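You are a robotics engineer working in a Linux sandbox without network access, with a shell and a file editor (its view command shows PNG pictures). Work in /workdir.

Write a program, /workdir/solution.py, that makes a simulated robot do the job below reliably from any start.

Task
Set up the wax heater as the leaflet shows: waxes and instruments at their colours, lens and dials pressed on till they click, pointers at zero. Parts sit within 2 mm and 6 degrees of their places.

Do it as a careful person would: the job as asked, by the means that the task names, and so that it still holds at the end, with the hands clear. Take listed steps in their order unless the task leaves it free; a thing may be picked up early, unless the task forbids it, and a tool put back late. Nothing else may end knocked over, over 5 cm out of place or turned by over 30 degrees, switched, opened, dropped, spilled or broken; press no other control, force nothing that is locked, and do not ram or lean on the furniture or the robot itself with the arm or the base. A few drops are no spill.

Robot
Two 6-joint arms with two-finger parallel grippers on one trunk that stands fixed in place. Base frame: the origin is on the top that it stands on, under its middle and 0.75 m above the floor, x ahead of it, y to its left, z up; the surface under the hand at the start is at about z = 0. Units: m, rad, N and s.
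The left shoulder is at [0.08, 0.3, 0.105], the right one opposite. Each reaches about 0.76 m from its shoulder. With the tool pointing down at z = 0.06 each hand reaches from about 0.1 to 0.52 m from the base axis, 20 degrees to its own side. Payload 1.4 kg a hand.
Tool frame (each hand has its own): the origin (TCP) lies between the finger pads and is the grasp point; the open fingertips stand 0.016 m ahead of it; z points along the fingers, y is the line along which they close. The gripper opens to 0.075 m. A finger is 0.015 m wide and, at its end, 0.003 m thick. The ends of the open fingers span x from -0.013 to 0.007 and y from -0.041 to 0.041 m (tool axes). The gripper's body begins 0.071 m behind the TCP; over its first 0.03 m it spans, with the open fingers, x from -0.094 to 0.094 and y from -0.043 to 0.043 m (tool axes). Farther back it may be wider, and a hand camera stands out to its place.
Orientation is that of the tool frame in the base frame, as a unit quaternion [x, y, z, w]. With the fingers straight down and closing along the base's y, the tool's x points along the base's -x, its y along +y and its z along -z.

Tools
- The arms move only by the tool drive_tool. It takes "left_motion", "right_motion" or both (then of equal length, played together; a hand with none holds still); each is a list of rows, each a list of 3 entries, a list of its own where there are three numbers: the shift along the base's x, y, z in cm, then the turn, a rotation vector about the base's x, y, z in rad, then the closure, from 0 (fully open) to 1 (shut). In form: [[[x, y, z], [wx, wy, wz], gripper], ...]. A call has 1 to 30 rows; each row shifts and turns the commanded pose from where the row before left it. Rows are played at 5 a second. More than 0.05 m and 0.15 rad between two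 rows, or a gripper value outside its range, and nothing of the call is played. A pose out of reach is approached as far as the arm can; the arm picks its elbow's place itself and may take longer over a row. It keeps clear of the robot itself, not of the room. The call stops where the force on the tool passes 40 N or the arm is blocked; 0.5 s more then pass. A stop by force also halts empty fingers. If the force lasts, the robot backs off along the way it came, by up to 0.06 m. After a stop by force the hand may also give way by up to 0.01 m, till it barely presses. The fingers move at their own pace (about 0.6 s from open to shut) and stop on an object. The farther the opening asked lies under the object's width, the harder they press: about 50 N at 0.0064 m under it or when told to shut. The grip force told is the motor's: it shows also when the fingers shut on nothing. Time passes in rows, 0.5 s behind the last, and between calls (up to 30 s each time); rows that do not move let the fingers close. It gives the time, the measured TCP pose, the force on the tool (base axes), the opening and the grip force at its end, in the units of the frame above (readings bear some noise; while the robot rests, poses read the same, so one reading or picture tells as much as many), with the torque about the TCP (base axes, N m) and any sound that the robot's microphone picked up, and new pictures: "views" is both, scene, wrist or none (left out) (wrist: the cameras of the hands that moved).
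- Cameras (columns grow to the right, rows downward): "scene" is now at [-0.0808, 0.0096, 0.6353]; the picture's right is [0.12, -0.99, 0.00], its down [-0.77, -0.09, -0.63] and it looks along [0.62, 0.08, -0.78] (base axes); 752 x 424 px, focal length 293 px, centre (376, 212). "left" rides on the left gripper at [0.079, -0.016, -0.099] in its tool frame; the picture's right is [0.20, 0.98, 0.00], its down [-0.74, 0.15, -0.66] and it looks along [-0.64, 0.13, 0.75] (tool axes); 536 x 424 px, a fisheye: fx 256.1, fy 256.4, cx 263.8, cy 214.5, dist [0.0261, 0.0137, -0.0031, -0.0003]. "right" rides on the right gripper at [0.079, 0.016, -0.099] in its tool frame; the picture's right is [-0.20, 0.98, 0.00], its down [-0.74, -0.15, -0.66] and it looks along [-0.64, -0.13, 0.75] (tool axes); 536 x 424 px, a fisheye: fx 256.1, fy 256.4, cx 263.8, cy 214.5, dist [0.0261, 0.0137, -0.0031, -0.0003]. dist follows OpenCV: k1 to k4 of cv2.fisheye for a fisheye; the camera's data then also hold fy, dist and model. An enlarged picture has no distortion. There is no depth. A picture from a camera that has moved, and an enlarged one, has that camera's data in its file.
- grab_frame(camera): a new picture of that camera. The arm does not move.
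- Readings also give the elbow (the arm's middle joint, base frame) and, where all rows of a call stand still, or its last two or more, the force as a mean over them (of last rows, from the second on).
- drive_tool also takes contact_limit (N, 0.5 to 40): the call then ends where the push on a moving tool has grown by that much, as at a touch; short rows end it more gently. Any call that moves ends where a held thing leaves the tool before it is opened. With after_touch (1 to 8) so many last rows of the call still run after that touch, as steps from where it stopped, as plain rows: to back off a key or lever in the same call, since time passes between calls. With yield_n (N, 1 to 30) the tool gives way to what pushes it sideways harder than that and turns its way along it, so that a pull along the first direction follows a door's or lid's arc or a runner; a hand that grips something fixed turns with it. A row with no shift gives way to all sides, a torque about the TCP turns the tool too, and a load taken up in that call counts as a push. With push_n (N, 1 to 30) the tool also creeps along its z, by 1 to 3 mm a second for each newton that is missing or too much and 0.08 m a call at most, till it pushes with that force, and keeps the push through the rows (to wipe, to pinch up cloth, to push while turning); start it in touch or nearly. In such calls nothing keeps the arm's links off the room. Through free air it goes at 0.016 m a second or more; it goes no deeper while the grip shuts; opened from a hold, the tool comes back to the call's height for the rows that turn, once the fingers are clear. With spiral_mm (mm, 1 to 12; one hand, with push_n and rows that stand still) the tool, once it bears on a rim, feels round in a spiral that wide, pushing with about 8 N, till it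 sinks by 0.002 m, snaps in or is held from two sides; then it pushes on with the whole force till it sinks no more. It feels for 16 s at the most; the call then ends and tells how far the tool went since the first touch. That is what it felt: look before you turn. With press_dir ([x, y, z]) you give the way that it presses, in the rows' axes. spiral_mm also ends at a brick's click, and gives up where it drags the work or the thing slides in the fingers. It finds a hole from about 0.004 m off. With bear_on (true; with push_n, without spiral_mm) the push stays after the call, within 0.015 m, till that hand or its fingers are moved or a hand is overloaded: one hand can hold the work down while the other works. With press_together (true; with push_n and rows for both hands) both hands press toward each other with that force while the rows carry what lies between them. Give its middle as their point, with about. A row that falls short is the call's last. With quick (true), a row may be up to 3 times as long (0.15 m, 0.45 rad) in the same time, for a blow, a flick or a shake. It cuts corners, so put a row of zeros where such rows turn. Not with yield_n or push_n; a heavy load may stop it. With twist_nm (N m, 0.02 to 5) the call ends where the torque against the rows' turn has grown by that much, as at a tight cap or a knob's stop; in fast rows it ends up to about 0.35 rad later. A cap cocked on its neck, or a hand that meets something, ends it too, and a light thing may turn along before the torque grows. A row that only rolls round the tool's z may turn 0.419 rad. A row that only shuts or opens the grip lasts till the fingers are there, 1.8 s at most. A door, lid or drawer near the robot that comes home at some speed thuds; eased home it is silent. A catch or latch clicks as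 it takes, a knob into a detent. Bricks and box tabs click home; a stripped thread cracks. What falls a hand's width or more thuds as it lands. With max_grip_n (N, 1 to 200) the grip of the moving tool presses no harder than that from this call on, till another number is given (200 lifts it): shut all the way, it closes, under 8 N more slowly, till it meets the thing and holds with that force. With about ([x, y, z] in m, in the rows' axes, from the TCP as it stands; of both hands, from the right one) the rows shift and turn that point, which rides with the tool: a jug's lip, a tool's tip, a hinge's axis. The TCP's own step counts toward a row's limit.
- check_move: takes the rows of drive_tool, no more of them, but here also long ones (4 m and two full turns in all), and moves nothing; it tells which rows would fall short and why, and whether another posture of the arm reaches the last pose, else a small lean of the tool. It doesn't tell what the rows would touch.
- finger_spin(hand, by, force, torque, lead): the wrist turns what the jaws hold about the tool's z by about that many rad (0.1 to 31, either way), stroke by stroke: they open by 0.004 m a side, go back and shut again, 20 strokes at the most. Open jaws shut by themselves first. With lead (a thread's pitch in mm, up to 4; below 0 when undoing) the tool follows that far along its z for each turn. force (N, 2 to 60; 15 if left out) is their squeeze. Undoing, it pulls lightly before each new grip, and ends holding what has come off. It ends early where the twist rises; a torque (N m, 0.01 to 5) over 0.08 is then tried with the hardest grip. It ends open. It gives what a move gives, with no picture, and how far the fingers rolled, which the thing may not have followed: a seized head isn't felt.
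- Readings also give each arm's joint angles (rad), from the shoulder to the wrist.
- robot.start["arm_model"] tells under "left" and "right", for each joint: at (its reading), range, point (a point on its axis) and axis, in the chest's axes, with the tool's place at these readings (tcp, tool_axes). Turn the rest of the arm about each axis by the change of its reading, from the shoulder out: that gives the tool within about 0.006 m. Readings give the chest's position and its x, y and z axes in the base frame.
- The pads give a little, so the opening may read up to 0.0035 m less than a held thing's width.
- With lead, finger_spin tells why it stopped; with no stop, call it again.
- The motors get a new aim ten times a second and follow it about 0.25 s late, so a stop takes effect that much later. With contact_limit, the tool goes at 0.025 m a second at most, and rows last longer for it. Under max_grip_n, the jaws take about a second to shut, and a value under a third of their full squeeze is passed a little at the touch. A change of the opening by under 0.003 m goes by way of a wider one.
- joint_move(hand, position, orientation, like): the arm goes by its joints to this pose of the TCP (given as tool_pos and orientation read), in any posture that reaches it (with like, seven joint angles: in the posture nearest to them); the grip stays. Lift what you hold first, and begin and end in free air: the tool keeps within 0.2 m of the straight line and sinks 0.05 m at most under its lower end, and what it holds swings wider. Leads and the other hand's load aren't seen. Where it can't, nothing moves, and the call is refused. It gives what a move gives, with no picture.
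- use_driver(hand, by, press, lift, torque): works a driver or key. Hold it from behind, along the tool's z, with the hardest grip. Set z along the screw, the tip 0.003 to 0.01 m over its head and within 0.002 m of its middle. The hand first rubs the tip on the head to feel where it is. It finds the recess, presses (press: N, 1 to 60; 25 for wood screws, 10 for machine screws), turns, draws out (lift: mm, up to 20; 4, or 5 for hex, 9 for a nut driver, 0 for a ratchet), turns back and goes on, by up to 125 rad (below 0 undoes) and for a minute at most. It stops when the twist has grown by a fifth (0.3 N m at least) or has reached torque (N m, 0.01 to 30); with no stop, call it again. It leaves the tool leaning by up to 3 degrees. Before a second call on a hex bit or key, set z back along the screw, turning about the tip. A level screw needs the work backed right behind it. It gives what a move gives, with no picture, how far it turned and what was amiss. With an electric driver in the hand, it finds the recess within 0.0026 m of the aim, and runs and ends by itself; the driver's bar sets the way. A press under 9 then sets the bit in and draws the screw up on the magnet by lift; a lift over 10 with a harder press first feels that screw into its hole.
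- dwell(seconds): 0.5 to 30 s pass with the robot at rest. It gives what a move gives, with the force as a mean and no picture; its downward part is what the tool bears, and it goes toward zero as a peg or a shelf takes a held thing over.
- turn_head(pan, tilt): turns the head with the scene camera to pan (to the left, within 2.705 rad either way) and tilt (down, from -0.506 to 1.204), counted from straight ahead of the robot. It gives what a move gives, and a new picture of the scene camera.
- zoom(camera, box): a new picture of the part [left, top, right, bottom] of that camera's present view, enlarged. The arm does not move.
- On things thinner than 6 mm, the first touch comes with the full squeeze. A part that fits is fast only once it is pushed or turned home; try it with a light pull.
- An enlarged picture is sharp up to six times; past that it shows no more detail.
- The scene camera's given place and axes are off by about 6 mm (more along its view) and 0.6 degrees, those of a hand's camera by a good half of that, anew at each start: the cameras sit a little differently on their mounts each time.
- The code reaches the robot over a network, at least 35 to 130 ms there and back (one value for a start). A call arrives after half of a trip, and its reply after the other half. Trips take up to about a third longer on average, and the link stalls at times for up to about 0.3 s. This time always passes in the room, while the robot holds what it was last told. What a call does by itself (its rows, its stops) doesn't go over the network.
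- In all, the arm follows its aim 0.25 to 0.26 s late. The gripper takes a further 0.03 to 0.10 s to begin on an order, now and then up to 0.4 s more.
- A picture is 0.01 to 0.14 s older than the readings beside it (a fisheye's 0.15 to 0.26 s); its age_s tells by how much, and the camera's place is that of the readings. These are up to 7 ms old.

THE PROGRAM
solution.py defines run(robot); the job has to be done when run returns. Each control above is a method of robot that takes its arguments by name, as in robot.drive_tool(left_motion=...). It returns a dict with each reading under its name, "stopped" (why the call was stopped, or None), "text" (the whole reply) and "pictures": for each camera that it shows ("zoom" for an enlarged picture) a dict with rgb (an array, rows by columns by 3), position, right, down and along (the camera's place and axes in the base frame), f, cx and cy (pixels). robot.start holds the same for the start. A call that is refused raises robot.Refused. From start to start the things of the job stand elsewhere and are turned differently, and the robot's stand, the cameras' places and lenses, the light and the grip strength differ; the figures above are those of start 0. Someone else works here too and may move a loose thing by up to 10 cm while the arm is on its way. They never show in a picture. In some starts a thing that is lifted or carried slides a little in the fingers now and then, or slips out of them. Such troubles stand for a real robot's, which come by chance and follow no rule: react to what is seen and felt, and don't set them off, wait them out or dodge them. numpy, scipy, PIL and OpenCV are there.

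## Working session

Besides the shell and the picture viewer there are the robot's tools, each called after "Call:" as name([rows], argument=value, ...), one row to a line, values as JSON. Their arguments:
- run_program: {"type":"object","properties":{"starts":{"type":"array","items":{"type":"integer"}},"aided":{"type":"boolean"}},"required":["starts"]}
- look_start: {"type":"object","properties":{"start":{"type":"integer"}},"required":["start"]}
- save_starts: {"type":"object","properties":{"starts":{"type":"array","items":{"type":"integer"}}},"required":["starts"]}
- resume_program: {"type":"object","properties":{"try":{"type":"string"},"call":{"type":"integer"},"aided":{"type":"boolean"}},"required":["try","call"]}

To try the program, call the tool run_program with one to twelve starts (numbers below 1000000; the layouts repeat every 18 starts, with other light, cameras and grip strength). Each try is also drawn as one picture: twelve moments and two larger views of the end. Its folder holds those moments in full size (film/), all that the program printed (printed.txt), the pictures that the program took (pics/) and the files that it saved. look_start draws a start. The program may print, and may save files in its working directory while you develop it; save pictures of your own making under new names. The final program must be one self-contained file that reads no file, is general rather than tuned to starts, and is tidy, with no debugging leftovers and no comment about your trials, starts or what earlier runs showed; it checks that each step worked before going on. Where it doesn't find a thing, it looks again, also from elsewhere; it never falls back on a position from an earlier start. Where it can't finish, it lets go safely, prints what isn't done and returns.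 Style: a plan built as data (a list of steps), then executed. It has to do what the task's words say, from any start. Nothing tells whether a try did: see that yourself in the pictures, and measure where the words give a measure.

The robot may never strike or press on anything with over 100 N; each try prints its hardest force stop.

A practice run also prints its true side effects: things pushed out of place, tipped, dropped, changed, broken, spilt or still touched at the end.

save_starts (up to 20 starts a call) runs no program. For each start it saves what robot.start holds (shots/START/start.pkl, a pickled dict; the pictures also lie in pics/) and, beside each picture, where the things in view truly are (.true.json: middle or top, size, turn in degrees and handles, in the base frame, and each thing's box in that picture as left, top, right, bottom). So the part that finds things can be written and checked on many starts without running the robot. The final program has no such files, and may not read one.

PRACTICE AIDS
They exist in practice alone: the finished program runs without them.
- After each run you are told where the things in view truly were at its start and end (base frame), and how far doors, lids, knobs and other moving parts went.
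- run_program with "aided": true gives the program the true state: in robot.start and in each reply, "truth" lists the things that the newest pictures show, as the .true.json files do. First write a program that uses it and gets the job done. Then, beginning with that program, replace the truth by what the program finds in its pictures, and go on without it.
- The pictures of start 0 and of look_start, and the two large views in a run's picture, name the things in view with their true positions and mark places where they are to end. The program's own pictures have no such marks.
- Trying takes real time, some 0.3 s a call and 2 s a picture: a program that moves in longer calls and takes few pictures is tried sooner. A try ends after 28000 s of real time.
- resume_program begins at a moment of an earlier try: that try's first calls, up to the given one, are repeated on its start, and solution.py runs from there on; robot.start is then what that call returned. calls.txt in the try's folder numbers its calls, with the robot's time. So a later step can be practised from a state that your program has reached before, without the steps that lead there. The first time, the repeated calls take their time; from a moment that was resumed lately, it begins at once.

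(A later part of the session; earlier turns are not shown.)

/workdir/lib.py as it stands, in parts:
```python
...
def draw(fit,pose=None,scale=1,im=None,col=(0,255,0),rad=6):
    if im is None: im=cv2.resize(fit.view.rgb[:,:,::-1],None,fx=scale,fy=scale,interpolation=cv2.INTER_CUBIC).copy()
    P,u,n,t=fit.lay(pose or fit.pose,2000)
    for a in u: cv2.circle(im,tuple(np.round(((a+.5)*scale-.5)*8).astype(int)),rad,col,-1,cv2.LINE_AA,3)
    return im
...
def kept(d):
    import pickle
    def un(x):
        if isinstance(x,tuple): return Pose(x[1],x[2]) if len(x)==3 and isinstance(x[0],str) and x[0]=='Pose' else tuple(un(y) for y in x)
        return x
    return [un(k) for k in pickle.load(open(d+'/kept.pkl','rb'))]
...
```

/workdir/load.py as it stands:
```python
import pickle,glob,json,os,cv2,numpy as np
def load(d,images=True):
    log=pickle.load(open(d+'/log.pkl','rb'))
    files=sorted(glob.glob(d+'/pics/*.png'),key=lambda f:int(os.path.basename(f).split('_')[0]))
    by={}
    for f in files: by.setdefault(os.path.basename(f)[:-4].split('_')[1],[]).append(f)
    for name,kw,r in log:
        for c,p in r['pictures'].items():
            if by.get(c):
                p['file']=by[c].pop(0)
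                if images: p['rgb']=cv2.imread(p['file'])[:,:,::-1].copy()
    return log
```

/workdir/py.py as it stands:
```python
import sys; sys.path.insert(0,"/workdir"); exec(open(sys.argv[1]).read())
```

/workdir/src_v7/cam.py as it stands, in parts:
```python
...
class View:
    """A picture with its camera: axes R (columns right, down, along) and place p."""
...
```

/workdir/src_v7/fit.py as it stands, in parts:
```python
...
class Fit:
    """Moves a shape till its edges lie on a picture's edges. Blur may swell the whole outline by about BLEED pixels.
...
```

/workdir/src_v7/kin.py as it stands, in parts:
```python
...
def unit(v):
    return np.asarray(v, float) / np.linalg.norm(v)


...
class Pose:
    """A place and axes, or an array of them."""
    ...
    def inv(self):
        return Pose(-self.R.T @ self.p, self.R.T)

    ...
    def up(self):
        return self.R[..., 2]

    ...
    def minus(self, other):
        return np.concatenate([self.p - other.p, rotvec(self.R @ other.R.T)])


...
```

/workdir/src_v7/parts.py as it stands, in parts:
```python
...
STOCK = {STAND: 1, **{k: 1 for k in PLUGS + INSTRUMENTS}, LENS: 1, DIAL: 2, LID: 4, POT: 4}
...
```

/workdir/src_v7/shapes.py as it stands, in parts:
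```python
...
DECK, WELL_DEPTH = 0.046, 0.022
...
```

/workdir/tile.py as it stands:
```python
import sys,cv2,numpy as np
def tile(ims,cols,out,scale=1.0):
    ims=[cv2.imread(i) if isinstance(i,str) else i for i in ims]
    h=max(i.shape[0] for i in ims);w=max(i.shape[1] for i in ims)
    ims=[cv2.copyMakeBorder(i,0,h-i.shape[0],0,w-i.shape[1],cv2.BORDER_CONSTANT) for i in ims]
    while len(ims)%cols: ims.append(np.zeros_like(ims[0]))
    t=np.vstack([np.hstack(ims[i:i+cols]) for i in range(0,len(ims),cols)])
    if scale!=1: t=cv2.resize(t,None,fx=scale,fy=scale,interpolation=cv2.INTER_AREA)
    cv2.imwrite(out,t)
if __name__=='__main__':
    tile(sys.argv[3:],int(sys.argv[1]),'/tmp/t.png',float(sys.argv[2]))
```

Call:
run_program(starts=[0,1,2,3,4,10])

```text
start 0: the program ran to its end; ended at 910 s after 563 calls; force stops 0; side effects: none; picture: runs/020_start0/film.png
truly, at the start (base frame, m): wax heater middle [0.368, 0.068, 0.028], turned -92.0 degrees; steel wax pot middle [0.55, 0.464, 0.019], turned -121.0 degrees; red wax plug middle [0.139, 0.2, 0.013], turned -113.0 degrees; clear pot lid middle [0.538, 0.358, 0.012], turned 107.0 degrees; steel wax pot middle [0.291, 0.277, 0.027], turned -174.0 degrees; pink wax plug middle [0.45, 0.45, 0.021], turned -88.0 degrees; clear pot lid middle [0.352, 0.512, 0.012], turned 170.0 degrees; steel wax pot middle [0.452, 0.278, 0.027], turned 165.0 degrees; blue wax plug middle [0.284, 0.482, 0.017], turned 132.0 degrees; clear pot lid middle [0.157, 0.117, 0.012], turned 74.0 degrees; steel wax pot middle [0.205, 0.01, 0.019], turned 44.0 degrees; green wax plug middle [0.078, 0.464, 0.013], turned 28.0 degrees; clear pot lid middle [0.34, 0.365, 0.02], turned -93.0 degrees; instrument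 stand middle [0.495, -0.398, 0.015], turned -129.0 degrees; orange waxing instrument middle [0.455, -0.21, 0.062], turned -90.0 degrees; purple waxing instrument middle [0.455, -0.28, 0.062], turned -90.0 degrees
truly, at the end (base frame, m): wax heater middle [0.368, 0.068, 0.028], turned -92.0 degrees; steel wax pot middle [0.55, 0.464, 0.019], turned -121.0 degrees; red wax plug middle [0.139, 0.2, 0.013], turned -113.0 degrees; clear pot lid middle [0.538, 0.358, 0.012], turned 107.0 degrees; steel wax pot middle [0.291, 0.277, 0.027], turned -174.0 degrees; pink wax plug middle [0.45, 0.45, 0.021], turned -88.0 degrees; clear pot lid middle [0.352, 0.512, 0.012], turned 170.0 degrees; steel wax pot middle [0.452, 0.278, 0.027], turned 165.0 degrees; blue wax plug middle [0.284, 0.482, 0.017], turned 132.0 degrees; clear pot lid middle [0.157, 0.117, 0.012], turned 74.0 degrees; steel wax pot middle [0.205, 0.01, 0.019], turned 44.0 degrees; green wax plug middle [0.316, 0.047, 0.059], turned -123.0 degrees; clear pot lid middle [0.34, 0.365, 0.02], turned -93.0 degrees; instrument stand middle [0.495, -0.398, 0.015], turned -129.0 degrees; orange waxing instrument middle [0.455, -0.21, 0.062], turned -90.0 degrees; purple waxing instrument middle [0.455, -0.28, 0.062], turned -90.0 degrees

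start 1: the program ran to its end; ended at 867 s after 573 calls; force stops 0; side effects: none; picture: runs/020_start1/film.png
truly, at the start (base frame, m): wax heater middle [0.371, -0.14, 0.028], turned -91.0 degrees; steel wax pot middle [0.384, 0.192, 0.027], turned 143.0 degrees; red wax plug middle [0.538, 0.251, 0.013], turned -84.0 degrees; clear pot lid middle [0.357, -0.001, 0.015], turned -10.0 degrees; steel wax pot middle [0.369, 0.09, 0.027], turned -141.0 degrees; pink wax plug middle [0.505, 0.167, 0.013], turned -12.0 degrees; clear pot lid middle [0.306, 0.147, 0.02], turned -95.0 degrees; steel wax pot middle [0.376, 0.308, 0.019], turned -54.0 degrees; blue wax plug middle [0.148, 0.248, 0.013], turned -56.0 degrees; clear pot lid middle [0.472, 0.247, 0.02], turned 44.0 degrees; steel wax pot middle [0.453, 0.082, 0.027], turned -84.0 degrees; green wax plug middle [0.213, -0.047, 0.013], turned -2.0 degrees; clear pot lid middle [0.123, -0.025, 0.012], turned 6.0 degrees; instrument stand middle [0.155, -0.164, 0.015], turned -125.0 degrees; orange waxing instrument middle [0.455, -0.41, 0.062], turned -90.0 degrees; purple waxing instrument middle [0.455, -0.48, 0.062], turned -90.0 degrees
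truly, at the end (base frame, m): wax heater middle [0.371, -0.14, 0.028], turned -91.0 degrees; steel wax pot middle [0.384, 0.192, 0.027], turned 143.0 degrees; red wax plug middle [0.538, 0.251, 0.013], turned -84.0 degrees; clear pot lid middle [0.357, -0.001, 0.015], turned -10.0 degrees; steel wax pot middle [0.369, 0.09, 0.027], turned -141.0 degrees; pink wax plug middle [0.505, 0.167, 0.013], turned -12.0 degrees; clear pot lid middle [0.306, 0.147, 0.02], turned -95.0 degrees; steel wax pot middle [0.376, 0.308, 0.019], turned -54.0 degrees; blue wax plug middle [0.148, 0.248, 0.013], turned -56.0 degrees; clear pot lid middle [0.472, 0.247, 0.02], turned 44.0 degrees; steel wax pot middle [0.453, 0.082, 0.027], turned -84.0 degrees; green wax plug middle [0.319, -0.161, 0.059], turned 26.0 degrees; clear pot lid middle [0.123, -0.025, 0.012], turned 6.0 degrees; instrument stand middle [0.155, -0.164, 0.015], turned -125.0 degrees; orange waxing instrument middle [0.455, -0.41, 0.062], turned -90.0 degrees; purple waxing instrument middle [0.455, -0.48, 0.062], turned -90.0 degrees

start 2: the program ran to its end; ended at 873 s after 575 calls; force stops 0; side effects: none; picture: runs/020_start2/film.png
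truly, at the start (base frame, m): wax heater middle [0.333, -0.142, 0.028], turned -96.0 degrees; steel wax pot middle [0.349, 0.133, 0.027], turned -100.0 degrees; red wax plug middle [0.165, 0.291, 0.013], turned -168.0 degrees; clear pot lid middle [0.158, -0.127, 0.012], turned -59.0 degrees; steel wax pot middle [0.152, 0.185, 0.019], turned 106.0 degrees; pink wax plug middle [0.2, 0.079, 0.013], turned 91.0 degrees; clear pot lid middle [0.323, 0.056, 0.02], turned -18.0 degrees; steel wax pot middle [0.282, 0.227, 0.027], turned -81.0 degrees; blue wax plug middle [0.462, -0.111, 0.013], turned -37.0 degrees; clear pot lid middle [0.395, 0.327, 0.012], turned 29.0 degrees; steel wax pot middle [0.416, 0.085, 0.027], turned -53.0 degrees; green wax plug middle [0.077, 0.028, 0.013], turned -56.0 degrees; clear pot lid middle [0.543, 0.231, 0.012], turned -11.0 degrees; instrument stand middle [0.186, -0.489, 0.015], turned -83.0 degrees; orange waxing instrument middle [0.455, -0.41, 0.062], turned -90.0 degrees; purple waxing instrument middle [0.455, -0.48, 0.062], turned -90.0 degrees
truly, at the end (base frame, m): wax heater middle [0.333, -0.142, 0.028], turned -96.0 degrees; steel wax pot middle [0.349, 0.133, 0.027], turned -100.0 degrees; red wax plug middle [0.165, 0.291, 0.013], turned -168.0 degrees; clear pot lid middle [0.158, -0.127, 0.012], turned -59.0 degrees; steel wax pot middle [0.152, 0.185, 0.019], turned 106.0 degrees; pink wax plug middle [0.2, 0.079, 0.013], turned 91.0 degrees; clear pot lid middle [0.323, 0.056, 0.02], turned -18.0 degrees; steel wax pot middle [0.282, 0.227, 0.027], turned -81.0 degrees; blue wax plug middle [0.28, -0.159, 0.059], turned 50.0 degrees; clear pot lid middle [0.395, 0.327, 0.012], turned 29.0 degrees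; steel wax pot middle [0.416, 0.085, 0.027], turned -53.0 degrees; green wax plug middle [0.077, 0.028, 0.013], turned -56.0 degrees; clear pot lid middle [0.543, 0.231, 0.012], turned -11.0 degrees; instrument stand middle [0.186, -0.489, 0.015], turned -83.0 degrees; orange waxing instrument middle [0.455, -0.41, 0.062], turned -90.0 degrees; purple waxing instrument middle [0.455, -0.48, 0.062], turned -90.0 degrees

start 3: the program ran to its end; ended at 902 s after 580 calls; force stops 0; side effects: none; picture: runs/020_start3/film.png
truly, at the start (base frame, m): wax heater middle [0.385, 0.008, 0.028], turned -92.0 degrees; red wax plug middle [0.52, 0.376, 0.013], turned 85.0 degrees; steel wax pot middle [0.436, 0.47, 0.019], turned 139.0 degrees; pink wax plug middle [0.333, 0.45, 0.013], turned 179.0 degrees; clear pot lid middle [0.245, -0.004, 0.012], turned 98.0 degrees; steel wax pot middle [0.277, 0.32, 0.027], turned -165.0 degrees; blue wax plug middle [0.545, 0.296, 0.013], turned 61.0 degrees; clear pot lid middle [0.254, 0.1, 0.012], turned 145.0 degrees; steel wax pot middle [0.179, 0.13, 0.019], turned 151.0 degrees; green wax plug middle [0.339, 0.231, 0.021], turned 28.0 degrees; clear pot lid middle [0.371, 0.367, 0.02], turned 69.0 degrees; instrument stand middle [0.38, -0.437, 0.015], turned 3.0 degrees; orange waxing instrument middle [0.433, -0.256, 0.062], turned -91.0 degrees; purple waxing instrument middle [0.432, -0.326, 0.062], turned -91.0 degrees; teal waxing instrument middle [0.434, -0.186, 0.062], turned -91.0 degrees; heater dial middle [0.246, -0.213, 0.016], turned -23.0 degrees
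truly, at the end (base frame, m): wax heater middle [0.385, 0.008, 0.028], turned -92.0 degrees; steel wax pot middle [0.141, 0.34, 0.019], turned 19.0 degrees; red wax plug middle [0.52, 0.376, 0.013], turned 85.0 degrees; clear pot lid middle [0.162, 0.425, 0.012], turned -122.0 degrees; steel wax pot middle [0.436, 0.47, 0.019], turned 139.0 degrees; pink wax plug middle [0.333, 0.45, 0.013], turned 179.0 degrees; clear pot lid middle [0.245, -0.004, 0.012], turned 98.0 degrees; steel wax pot middle [0.277, 0.32, 0.027], turned -165.0 degrees; blue wax plug middle [0.545, 0.296, 0.013], turned 61.0 degrees; clear pot lid middle [0.254, 0.1, 0.012], turned 145.0 degrees; steel wax pot middle [0.179, 0.13, 0.019], turned 151.0 degrees; green wax plug middle [0.331, -0.013, 0.059], turned -98.0 degrees; clear pot lid middle [0.371, 0.367, 0.02], turned 69.0 degrees; instrument stand middle [0.38, -0.437, 0.015], turned 3.0 degrees; orange waxing instrument middle [0.433, -0.256, 0.062], turned -91.0 degrees; purple waxing instrument middle [0.432, -0.326, 0.062], turned -91.0 degrees

start 4: the program ran to its end; ended at 885 s after 569 calls; force stops 0; side effects: none; picture: runs/020_start4/film.png
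truly, at the start (base frame, m): wax heater middle [0.315, 0.015, 0.028], turned -90.0 degrees; steel wax pot middle [0.423, 0.416, 0.027], turned -90.0 degrees; red wax plug middle [0.511, 0.356, 0.013], turned -12.0 degrees; steel wax pot middle [0.455, 0.291, 0.023], turned 82.0 degrees; pink wax plug middle [0.334, 0.342, 0.021], turned -53.0 degrees; clear pot lid middle [0.211, 0.196, 0.02], turned -29.0 degrees; steel wax pot middle [0.112, 0.436, 0.019], turned -12.0 degrees; blue wax plug middle [0.425, -0.015, 0.013], turned 120.0 degrees; clear pot lid middle [0.493, 0.468, 0.012], turned 115.0 degrees; steel wax pot middle [0.237, 0.263, 0.027], turned -9.0 degrees; green wax plug middle [0.197, 0.04, 0.013], turned 46.0 degrees; clear pot lid middle [0.282, 0.185, 0.02], turned 94.0 degrees; instrument stand middle [0.525, -0.273, 0.015], turned -95.0 degrees; orange waxing instrument middle [0.405, -0.26, 0.062], turned -90.0 degrees; purple waxing instrument middle [0.405, -0.33, 0.062], turned -90.0 degrees; teal waxing instrument middle [0.405, -0.19, 0.062], turned -90.0 degrees
truly, at the end (base frame, m): wax heater middle [0.315, 0.015, 0.028], turned -90.0 degrees; steel wax pot middle [0.423, 0.416, 0.027], turned -90.0 degrees; red wax plug middle [0.511, 0.356, 0.013], turned -12.0 degrees; clear pot lid middle [0.189, 0.368, 0.02], turned -33.0 degrees; steel wax pot middle [0.455, 0.291, 0.023], turned 82.0 degrees; pink wax plug middle [0.334, 0.342, 0.021], turned -53.0 degrees; clear pot lid middle [0.211, 0.196, 0.02], turned -29.0 degrees; steel wax pot middle [0.112, 0.436, 0.019], turned -12.0 degrees; blue wax plug middle [0.425, -0.015, 0.013], turned 120.0 degrees; clear pot lid middle [0.493, 0.468, 0.012], turned 115.0 degrees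; steel wax pot middle [0.237, 0.263, 0.027], turned -9.0 degrees; green wax plug middle [0.262, -0.007, 0.059], turned 17.0 degrees; clear pot lid middle [0.282, 0.185, 0.02], turned 94.0 degrees; instrument stand middle [0.525, -0.273, 0.015], turned -95.0 degrees; orange waxing instrument middle [0.405, -0.26, 0.062], turned -90.0 degrees; purple waxing instrument middle [0.405, -0.33, 0.062], turned -90.0 degrees

start 10: the program ran to its end; ended at 1053 s after 585 calls; force stops 0; side effects: none; picture: runs/020_start10/film.png
truly, at the start (base frame, m): wax heater middle [0.371, 0.177, 0.028], turned -11.0 degrees; steel wax pot middle [0.092, 0.533, 0.019], turned -75.0 degrees; red wax plug middle [0.475, 0.402, 0.021], turned 2.0 degrees; clear pot lid middle [0.351, 0.645, 0.012], turned -178.0 degrees; steel wax pot middle [0.29, 0.56, 0.027], turned 154.0 degrees; steel wax pot middle [0.184, 0.195, 0.019], turned -122.0 degrees; blue wax plug middle [0.261, 0.285, 0.013], turned 1.0 degrees; clear pot lid middle [0.438, 0.527, 0.02], turned 22.0 degrees; steel wax pot middle [0.411, 0.343, 0.027], turned 122.0 degrees; green wax plug middle [0.254, 0.467, 0.021], turned 7.0 degrees; clear pot lid middle [0.189, 0.067, 0.012], turned -170.0 degrees; instrument stand middle [0.33, -0.284, 0.022], turned -133.0 degrees; orange waxing instrument middle [0.422, -0.15, 0.062], turned -91.0 degrees; purple waxing instrument middle [0.421, -0.22, 0.062], turned -91.0 degrees; teal waxing instrument middle [0.423, -0.08, 0.062], turned -91.0 degrees; heater dial middle [0.126, 0.099, 0.008], turned -8.0 degrees
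truly, at the end (base frame, m): wax heater middle [0.371, 0.177, 0.028], turned -11.0 degrees; steel wax pot middle [0.092, 0.533, 0.019], turned -75.0 degrees; red wax plug middle [0.475, 0.402, 0.021], turned 2.0 degrees; clear pot lid middle [0.351, 0.645, 0.012], turned -178.0 degrees; steel wax pot middle [0.29, 0.56, 0.027], turned 154.0 degrees; pink wax plug middle [0.552, 0.451, 0.013], turned -46.0 degrees; clear pot lid middle [0.623, 0.538, 0.012], turned -162.0 degrees; steel wax pot middle [0.184, 0.195, 0.019], turned -122.0 degrees; blue wax plug middle [0.261, 0.285, 0.013], turned 1.0 degrees; clear pot lid middle [0.438, 0.527, 0.02], turned 22.0 degrees; steel wax pot middle [0.411, 0.343, 0.027], turned 123.0 degrees; green wax plug middle [0.384, 0.122, 0.059], turned 165.0 degrees; clear pot lid middle [0.189, 0.067, 0.012], turned -170.0 degrees; instrument stand middle [0.33, -0.284, 0.022], turned -133.0 degrees; orange waxing instrument middle [0.422, -0.15, 0.062], turned -91.0 degrees; purple waxing instrument middle [0.421, -0.22, 0.062], turned -91.0 degrees
```

```bash
cd /workdir; grep -c DROP runs/020_*/out.txt | tr '\n' ' '; grep -h TROUBLE runs/020_*/out.txt | cut -d' ' -f2- | sort | uniq -c; cat > t_drop.py <<'E'
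from lib import *
import glob,pickle
R=[];F={0:[],1:[],2:[]}
for d in sorted(glob.glob('runs/%s_*'%sys.argv[2])):
    for k in kept(d):
        if k[1]!='drop': continue
        n,_,hand,drop,mode,fine,errs,hold,T,T1,T2,before,f0,s0,seat,f,s1,free,seat2,f2,s2=k
        y=unit(T.R[:,1]*[1,1,0]); x=np.cross(Z,y)
        if x@T.R[:,0]<0: x=-x
        A=np.array([x,y])*1000; lean=np.degrees(np.arcsin(hold.up[0]*np.sign(-hold.up[2])))
        e=errs[-1]; low=min(before.p[2],(before@(Z*0.026))[2])
        F[fine].append([np.hypot(*q[:2])*1000 for q in errs]+[np.nan]*(5-len(errs)))
        mid=lambda P:P@(Z*0.013)
        R.append([drop*1000,mode,round(lean/10)*10,*A@(mid(before)-seat.p),*A@(f2.p-seat2.p),*A@(f.p-seat.p),*A@(mid(f0)-mid(before)),*A@(T2.p-T.p),(mid(f0)-mid(before))[2]*1000,int(d.split('start')[1]),(low-DECK)*1000,n])
R=np.array(R); np.save('/tmp/D.npy',R)
for fine,v in F.items(): v=np.array(v); print('fine',fine,'rms by try',np.sqrt(np.nanmean(v**2,0)).round(2),'n',(~np.isnan(v)).sum(0),'final',np.sqrt(np.mean([r[~np.isnan(r)][-1]**2 for r in v])).round(2))
D=R[:,5:7]-R[:,3:5]; D1=R[:,7:9]-R[:,3:5]
def show(t,m):
    if m.sum(): print(t,'n=%d'%m.sum(),'x %.2f±%.2f y %.2f±%.2f'%(D[m,0].mean(),D[m,0].std(),D[m,1].mean(),D[m,1].std()),'| same view x %.2f±%.2f y %.2f±%.2f'%(D1[m,0].mean(),D1[m,0].std(),D1[m,1].mean(),D1[m,1].std()),'| refit x %.2f±%.2f z %.2f'%(R[m,9].mean(),R[m,9].std(),R[m,13].mean()))
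for drop in sorted(set(R[:,0])):
    for lean in sorted(set(R[:,2])): show('drop %d lean %d'%(drop,lean),(R[:,0]==drop)&(R[:,2]==lean))
for mode in sorted(set(R[:,1])): show('mode %d'%mode,(R[:,0]>10)&(R[:,1]==mode))
E
python3 py.py t_drop.py 020
```

```text
runs/020_start0/out.txt:19 runs/020_start1/out.txt:19 runs/020_start10/out.txt:18 runs/020_start2/out.txt:20 runs/020_start3/out.txt:21 runs/020_start4/out.txt:19      15 TROUBLE the plug does not stay in place
fine 0 rms by try [0.99 0.77 0.72 0.92 1.01] n [39 38 34 20 18] final 0.72
fine 1 rms by try [0.97 0.83 0.82 0.97 0.88] n [43 41 30 24 21] final 0.64
fine 2 rms by try [0.93 1.33 1.3  1.04 1.17] n [34 34 34 30 29] final 1.09
drop 2 lean -20 n=2 x 2.09±0.63 y 0.64±0.47 | same view x 1.62±0.83 y 0.48±0.07 | refit x 0.88±0.44 z 0.35
drop 2 lean -10 n=9 x 0.93±0.54 y 0.26±0.76 | same view x 1.16±0.67 y 0.23±0.57 | refit x -0.01±0.28 z -0.05
drop 2 lean 0 n=5 x 0.34±0.50 y 0.31±0.48 | same view x 0.18±0.25 y 0.06±0.36 | refit x -0.21±0.38 z -0.32
drop 2 lean 10 n=7 x 0.01±0.75 y 0.63±0.74 | same view x 0.13±0.33 y 0.56±0.77 | refit x -0.08±0.32 z -0.06
drop 2 lean 20 n=1 x 1.08±0.00 y 0.09±0.00 | same view x 0.23±0.00 y -0.23±0.00 | refit x 0.19±0.00 z 0.67
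drop 14 lean -20 n=6 x -0.40±1.49 y -0.15±0.52 | same view x -0.21±1.59 y -0.38±0.58 | refit x 0.16±0.27 z -0.03
drop 14 lean -10 n=6 x 1.25±0.49 y 0.24±0.59 | same view x 1.15±0.63 y -0.33±0.78 | refit x 0.17±0.27 z -0.07
drop 14 lean 0 n=8 x 0.61±1.06 y 0.01±0.77 | same view x 0.73±1.24 y -0.15±0.93 | refit x -0.50±0.41 z -0.14
drop 14 lean 10 n=12 x 0.19±0.75 y 0.29±0.41 | same view x 0.05±0.77 y 0.12±0.41 | refit x -0.35±0.44 z -0.04
drop 18 lean -20 n=8 x 1.01±0.53 y 0.30±0.63 | same view x 0.57±0.58 y 0.36±0.59 | refit x 0.18±0.33 z -0.01
drop 18 lean -10 n=19 x 1.18±1.72 y 0.23±0.74 | same view x 1.07±1.63 y 0.11±0.65 | refit x -0.10±0.40 z -0.09
drop 18 lean 0 n=12 x 0.32±1.00 y 0.41±0.58 | same view x 0.41±1.02 y 0.28±0.50 | refit x -0.59±0.45 z -0.10
drop 18 lean 10 n=20 x 0.05±1.41 y 0.14±0.84 | same view x 0.15±1.36 y 0.06±0.86 | refit x -0.21±0.60 z 0.06
drop 18 lean 20 n=1 x -0.83±0.00 y -0.73±0.00 | same view x -0.61±0.00 y -0.23±0.00 | refit x -0.69±0.00 z -0.15
mode 0 n=43 x 0.71±1.57 y 0.29±0.70 | same view x 0.66±1.54 y 0.12±0.72 | refit x -0.07±0.48 z -0.04
mode 1 n=25 x 0.39±0.93 y 0.23±0.61 | same view x 0.42±0.95 y 0.17±0.58 | refit x -0.33±0.59 z -0.10
mode 2 n=24 x 0.27±1.22 y -0.03±0.75 | same view x 0.24±1.14 y -0.17±0.78 | refit x -0.30±0.41 z -0.00
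```

```bash
cd /workdir; python3 - <<'E'
import numpy as np
np.set_printoptions(precision=1,suppress=True,linewidth=200)
R=np.load('/tmp/D.npy')
print('drop mode lean | before | after2 | after | refit | toolmove | z start low n')
print(R[R[:,0]<5]); print(); m=(R[:,0]>15)&(R[:,2]==-10); print(R[m])
E
```

```text
drop mode lean | before | after2 | after | refit | toolmove | z start low n
[[  2.    0.  -10.   -0.1  -0.2   1.4  -0.    1.1  -0.3   0.3   0.1   0.    0.   -0.    0.    1.7 153. ]
 [  2.    1.  -20.   -0.3   0.    1.1   0.2   0.4   0.6   0.4   0.3   0.1  -0.1  -0.1   0.    1.2 457. ]
 [  2.    0.    0.    0.    0.1  -0.2   0.2  -0.1   0.1  -0.6  -0.1  -0.1  -0.1  -1.    1.    1.7  70. ]
 [  2.    0.  -10.   -0.5   0.9   0.2   0.    0.1   0.8  -0.    0.   -0.   -0.1  -0.2   1.    2.4 118. ]
 [  2.    2.   10.    0.1   0.1  -1.2  -0.1  -0.5   0.5  -0.4   0.3  -0.1   0.1   0.3   1.    1.3 155. ]
 [  2.    0.   10.   -0.5   0.    0.1   0.3  -0.1   0.3  -0.2   0.1   0.4   0.1  -0.5   1.    2.  225. ]
 [  2.    1.    0.   -0.8   0.2  -0.2  -0.   -0.3  -0.   -0.5   0.3   0.1  -0.6  -0.5   1.    0.8 381. ]
 [  2.    2.    0.   -0.   -0.2   0.4   0.8  -0.    0.5  -0.5   0.5   0.    0.1  -0.1   1.    1.7 500. ]
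 [  2.    2.  -10.   -0.2   0.   -0.3   0.3  -0.4  -0.1   0.2  -0.   -0.1  -0.    0.1   1.    2.  560. ]
 [  2.    1.   10.   -0.2  -1.    0.5   1.4   0.2   1.4  -0.5   1.    0.9   1.3  -0.1  10.    1.6 232. ]
 [  2.    0.   10.    0.1   1.    0.2   1.3   0.3   1.6  -0.2   0.9  -0.2  -0.1  -0.3  10.    2.6 389. ]
 [  2.    2.   10.    0.3  -0.    0.7   0.6   0.6   0.1   0.3   0.1  -0.1  -0.1   0.2   2.    1.9 137. ]
 [  2.    2.    0.   -0.3  -0.1   0.8   0.6   0.2   0.    0.2  -0.   -0.4  -0.1   0.3   2.    2.4 220. ]
 [  2.    2.  -10.    0.1  -0.1   0.4   0.7   1.    0.2  -0.7   0.1  -0.   -0.3  -0.6   2.    2.6 244. ]
 [  2.    2.  -10.   -1.3   0.6  -0.7   0.2  -0.1   0.2  -0.1  -0.5   0.2  -1.   -0.3   2.    3.1 411. ]
 [  2.    0.    0.   -0.   -0.1  -0.2  -0.1  -0.   -0.4   0.3  -0.1  -0.2  -0.8  -0.4   3.    0.9  90. ]
 [  2.    2.  -10.    1.1  -0.3   2.4   0.5   3.1   1.2  -0.2   0.9   1.1   0.9  -0.4   3.    0.7 270. ]
 [  2.    1.   20.    0.1   0.2   1.2   0.3   0.3  -0.1   0.2  -0.2   0.2   0.1   0.7   3.    0.4 452. ]
 [  2.    2.  -10.   -0.2   0.    1.1   1.8   1.8   0.9   0.2   0.8  -0.1   0.3   0.1   3.    2.5 520. ]
 [  2.    1.  -10.   -0.6   0.1   0.6   0.3   0.3   0.4   0.2   0.3   0.8  -0.4   0.5   3.    2.4 557. ]
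 [  2.    2.  -10.   -0.9  -0.1   0.6  -0.6   0.8  -0.3   0.1  -0.4   0.9   0.    0.4   4.    3.   71. ]
 [  2.    0.  -20.    0.    0.1   2.7   1.2   2.5   0.5   1.3   0.3   0.1   0.4   0.8   4.    2.7 397. ]
 [  2.    2.   10.   -0.2  -0.3   0.3   0.1  -0.   -0.3   0.2  -0.1  -0.    0.1  -0.3   4.    1.9 423. ]
 [  2.    0.   10.   -0.6  -2.4  -1.6  -1.8  -0.6  -2.3   0.3   0.4  -0.1   0.3   0.2   4.    2.4 448. ]]

[[ 18.    0.  -10.   -0.3  -0.2   0.7   0.4   0.5  -0.1   0.4   0.5   0.   -0.   -0.1   0.   17.9  74. ]
 [ 18.    0.  -10.    1.6  -0.2   2.7  -1.    2.8  -0.7  -0.1   0.2   0.5  -0.4  -0.2   0.   17.4 211. ]
 [ 18.    2.  -10.   -0.1   0.8   1.2   0.7   0.9   0.5  -0.   -0.1  -0.1  -0.5  -0.2   1.   16.8 302. ]
 [ 18.    2.  -10.   -0.4  -0.1   0.5  -0.2   0.4   0.   -0.7  -0.2  -0.   -0.1  -0.7   1.   18.5 477. ]
 [ 18.    1.  -10.   -1.   -0.7   1.    0.    0.8   0.    0.3   0.3   1.8   0.7  -0.3  10.   17.1 105. ]
 [ 18.    2.  -10.   -0.2   0.3   0.9   0.5   1.1   0.3   0.2   0.1   0.    0.    0.4  10.   18.1 127. ]
 [ 18.    0.  -10.    0.4  -0.1   1.5   0.7   1.9  -0.1  -0.3   0.2  -0.1   0.   -0.2  10.   18.8 178. ]
 [ 18.    2.  -10.   -0.3   0.2  -4.   -1.3  -4.1  -1.6  -0.7   0.3   0.    0.1  -0.7   2.   17.7  91. ]
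 [ 18.    1.  -10.    0.2   0.2   0.8   0.4   0.2   0.7  -0.3   0.2  -0.2  -0.    0.3   2.   18.2 112. ]
 [ 18.    2.  -10.    0.2   0.3   0.9   0.8   0.6   0.7  -0.4   0.2   0.2   0.2  -0.3   2.   18.2 171. ]
 [ 18.    1.  -10.    0.2  -0.1   1.3  -0.2   1.4   0.4  -0.4   0.6   0.1  -0.1  -0.6   2.   18.1 322. ]
 [ 18.    0.  -10.   -0.3  -0.7   0.4   0.8   1.    0.2  -0.4   0.3   0.2   0.1  -0.6   2.   17.9 371. ]
 [ 18.    2.  -10.   -0.1  -0.2   1.3   1.5   0.7   0.3  -0.5   0.3   0.2   0.1  -0.1   3.   17.5 164. ]
 [ 18.    0.  -10.    0.2   0.1   6.7   0.5   6.    0.7  -0.    0.9  -0.2   0.8   0.1   3.   18.  224. ]
 [ 18.    2.  -10.    0.1  -0.2   0.6  -0.8   1.6   0.6  -0.5  -0.1  -0.1   0.   -0.3   3.   19.  496. ]
 [ 18.    0.  -10.    0.9  -1.4   2.5  -0.5   2.6  -1.1   0.6  -0.   -0.    0.4   0.5   4.   17.7 126. ]
 [ 18.    0.  -10.   -1.2   0.3   0.8   0.4   0.3   0.    0.5  -0.3   0.   -0.4   0.7   4.   19.6 151. ]
 [ 18.    2.  -10.    0.2   0.1   1.8   0.5   1.4   0.6   0.3  -0.2  -0.    0.6   0.5   4.   17.3 263. ]
 [ 18.    0.  -10.    1.1   0.3   2.2  -0.1   1.7  -0.6   0.2  -0.5  -0.9  -0.5  -0.    4.   17.5 344. ]]
```

```bash
cd /workdir; cat > t_x.py <<'E'
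from lib import *
ims=[]
for st,n0 in ((0,153),(3,520),(4,397),(4,71)):
    d='runs/020_start%d'%st; log=load(d,False); K=kept(d); k=[k for k in K if k[0]==n0 and k[1]=='drop'][0]
    n,_,hand,drop,mode,fine,errs,hold,T,T1,T2,before,f0,s0,seat,f,s1,free,seat2,f2,s2=k
    z=[j for j in range(n0-9,n0+1) if log[j][0]=='zoom'][-4:]
    h=[k for k in K if k[1]=='hold' and k[0]<n0][-1]; mount=h[6].inv@h[5]; kind=list(STOCK)[h[3]]
    for j,TT,P in ((z[0],T,f0),(z[1],T2,f)):
        pic=dict(list(log[j][2]['pictures'].values())[0]); pic['rgb']=cv2.imread(pic['file'])[:,:,::-1].copy(); v=View(pic); E=TT@mount; v.p,v.R=E.p,E.R
        ims.append(draw(Fit(v,kind.shape),P,rad=5))
    print((f.inv@f0).minus(Pose(Z*0))*1000,(free.p-f.p)*1000,s0,s1)
tile(ims,4,'/tmp/t.png',0.8)
E
python3 py.py t_x.py
```

```text
[ 0.5218  0.6946  2.0686 -2.6022  6.4893 -1.4015] [ 0.3315 -0.2262 -0.4112] 0.6861289332133572 0.617920821678528
[ -0.9672   0.9535   2.8751 -34.1792 -22.7576  -1.472 ] [ 1.0365  0.679  -1.3637] 0.6922759167679307 0.6182520729221032
[  -0.9187    0.5663    3.7492  -18.2739    2.8224 1567.039 ] [ 0.704   0.8875 -0.8493] 0.703113065964032 0.6421220015033007
[  -0.9689    0.6716    3.6388  -45.3334  -12.4359 1048.35  ] [ 0.4584  0.5664 -0.7576] 0.6906277207470832 0.6096087772545044
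```

View /tmp/t.png

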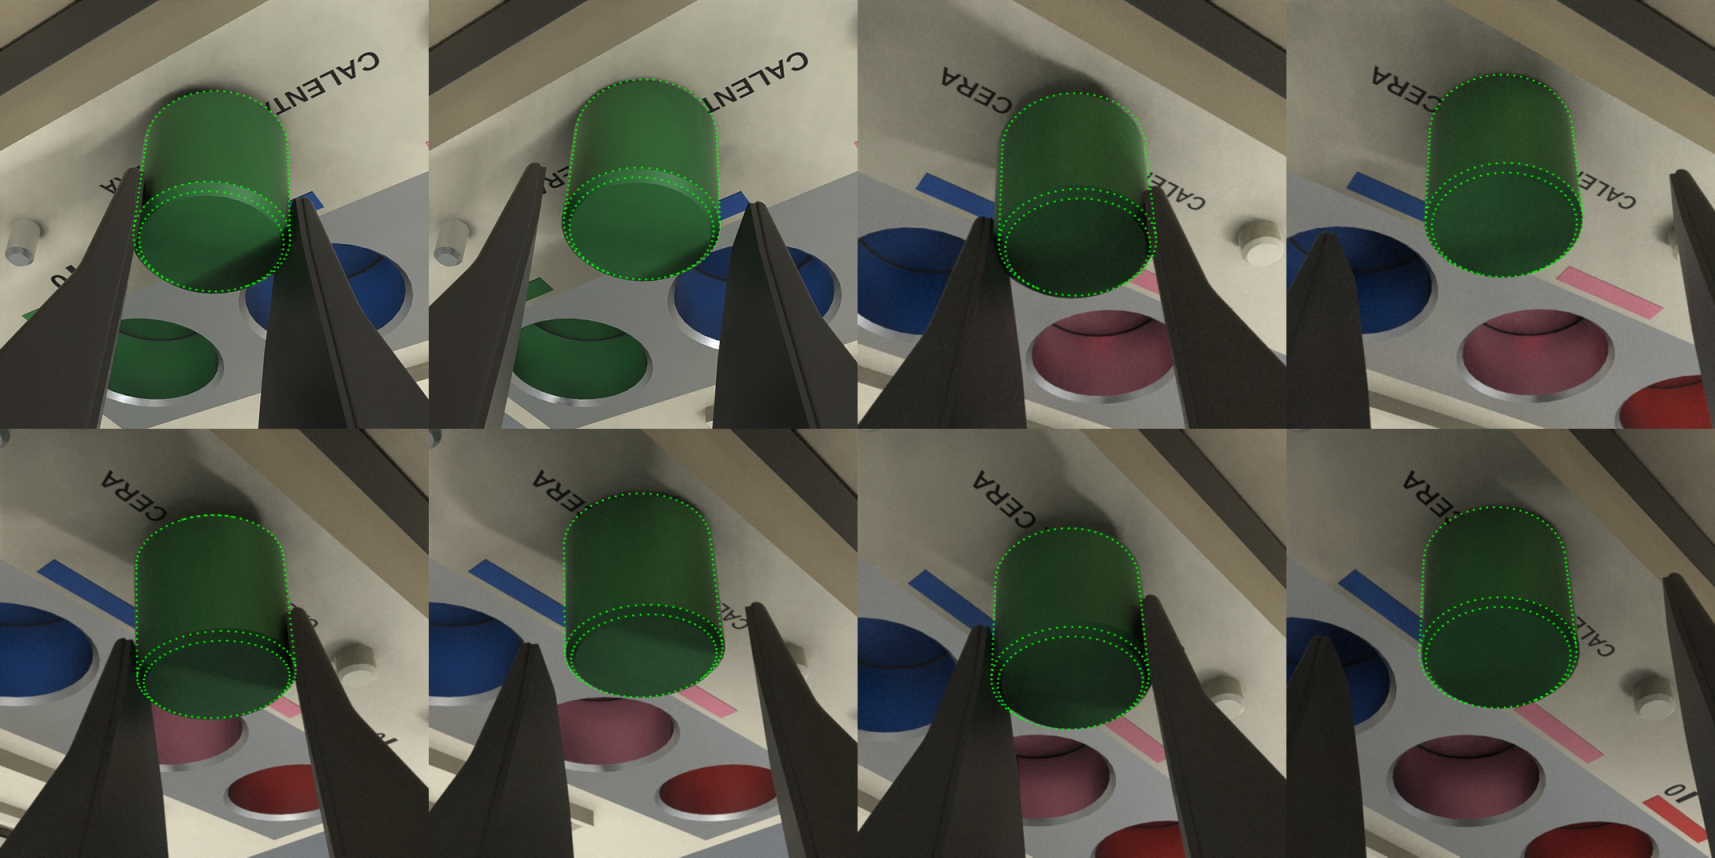

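```bash
cd /workdir; cat meas.py | head -40; cat > t_x.py <<'E'
from lib import *
import glob
R=[]
for d in sorted(glob.glob('runs/020_*')):
    K=kept(d)
    for k in K:
        if k[1]=='hold':
            hold,taken=k[4],k[8]; lean=np.degrees(np.arcsin(taken.up[0]*np.sign(-taken.up[2])))
            R.append([round(lean/10)*10,*((hold@(Z*.013)-taken@(Z*.013))*1000),*hold.minus(taken)[3:5]*1000,k[7]])
R=np.array(R)
for l in sorted(set(R[:,0])): m=R[:,0]==l; print(l,m.sum(),R[m,1:].mean(0).round(2),R[m,1:].std(0).round(2))
# crops of the near top edge
ims=[]
for d in sorted(glob.glob('runs/020_*')):
    log=load(d,False); k=[k for k in kept(d) if k[1]=='drop'][3]; n=k[0]
    pic=list(log[n][2]['pictures'].values())[0]; im=cv2.imread(pic['file'])[110:430,108:428]; g=np.clip((im/np.percentile(im,90))**.7*255,0,255).astype(np.uint8); ims.append(cv2.resize(g,None,fx=1.6,fy=1.6,interpolation=cv2.INTER_CUBIC))
tile(ims,3,'/tmp/t.png',1)
E
python3 py.py t_x.py
```

```text
# dev: fit profile parameters + poses on several pictures
from lib import *
from scipy.optimize import minimize
def getpics(run):
    log=load(run); return {int(p['file'].split('/')[-1][:3]):p for n,k,r in log for c,p in r['pictures'].items() if c=='zoom'}
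def energy(F,pose):
    P,u,n,t=F.lay(pose,2000); s,g=F.strength(u,n,t,0,1); return np.tanh(g[:,0]*0.5).mean()
def paramfit(make,x0,free,views,poses,move=True,gain=0.1,iters=3,span=0.8):
    x=np.array(x0,float); Fs=[Fit(v,make(x)) for v in views]; poses=list(poses)
    for it in range(iters):
        if move:
            for i,F in enumerate(Fs): poses[i]=F.run(poses[i],spread(0.01,0.2),6).pose
        for k in free:
            g=x[k]+np.linspace(-span,span,17)/(1+it); g=g[g>0.25] if x0[k]>0 else g; e=[]
            for val in g:
                y=x.copy(); y[k]=val; sh=make(y); [setattr(F,'shape',sh) for F in Fs]; e.append(np.mean([energy(F,p) for F,p in zip(Fs,poses)]))
            x[k]=g[np.argmax(e)]; sh=make(x); [setattr(F,'shape',sh) for F in Fs]
    return x,Fs,poses
-20.0 16 [-0.83 -0.15  1.46 -4.09 17.62  0.75] [ 0.41  0.17  0.92 10.95 10.83  0.04]
-10.0 34 [-0.76 -0.14  1.88 -6.81  3.46  0.75] [ 0.68  0.17  0.69  7.75 16.9   0.05]
0.0 25 [-0.22 -0.06  1.15 -1.03 -3.77  0.72] [ 0.82  0.14  0.62  5.3  12.28  0.06]
10.0 38 [ 0.47 -0.05  0.33  0.66 -7.85  0.72] [0.69 0.1  0.55 6.3  2.94 0.05]
20.0 3 [ 1.46 -0.14  0.24 19.22 38.01  0.73] [ 0.37  0.26  0.11 21.25 54.96  0.03]
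```

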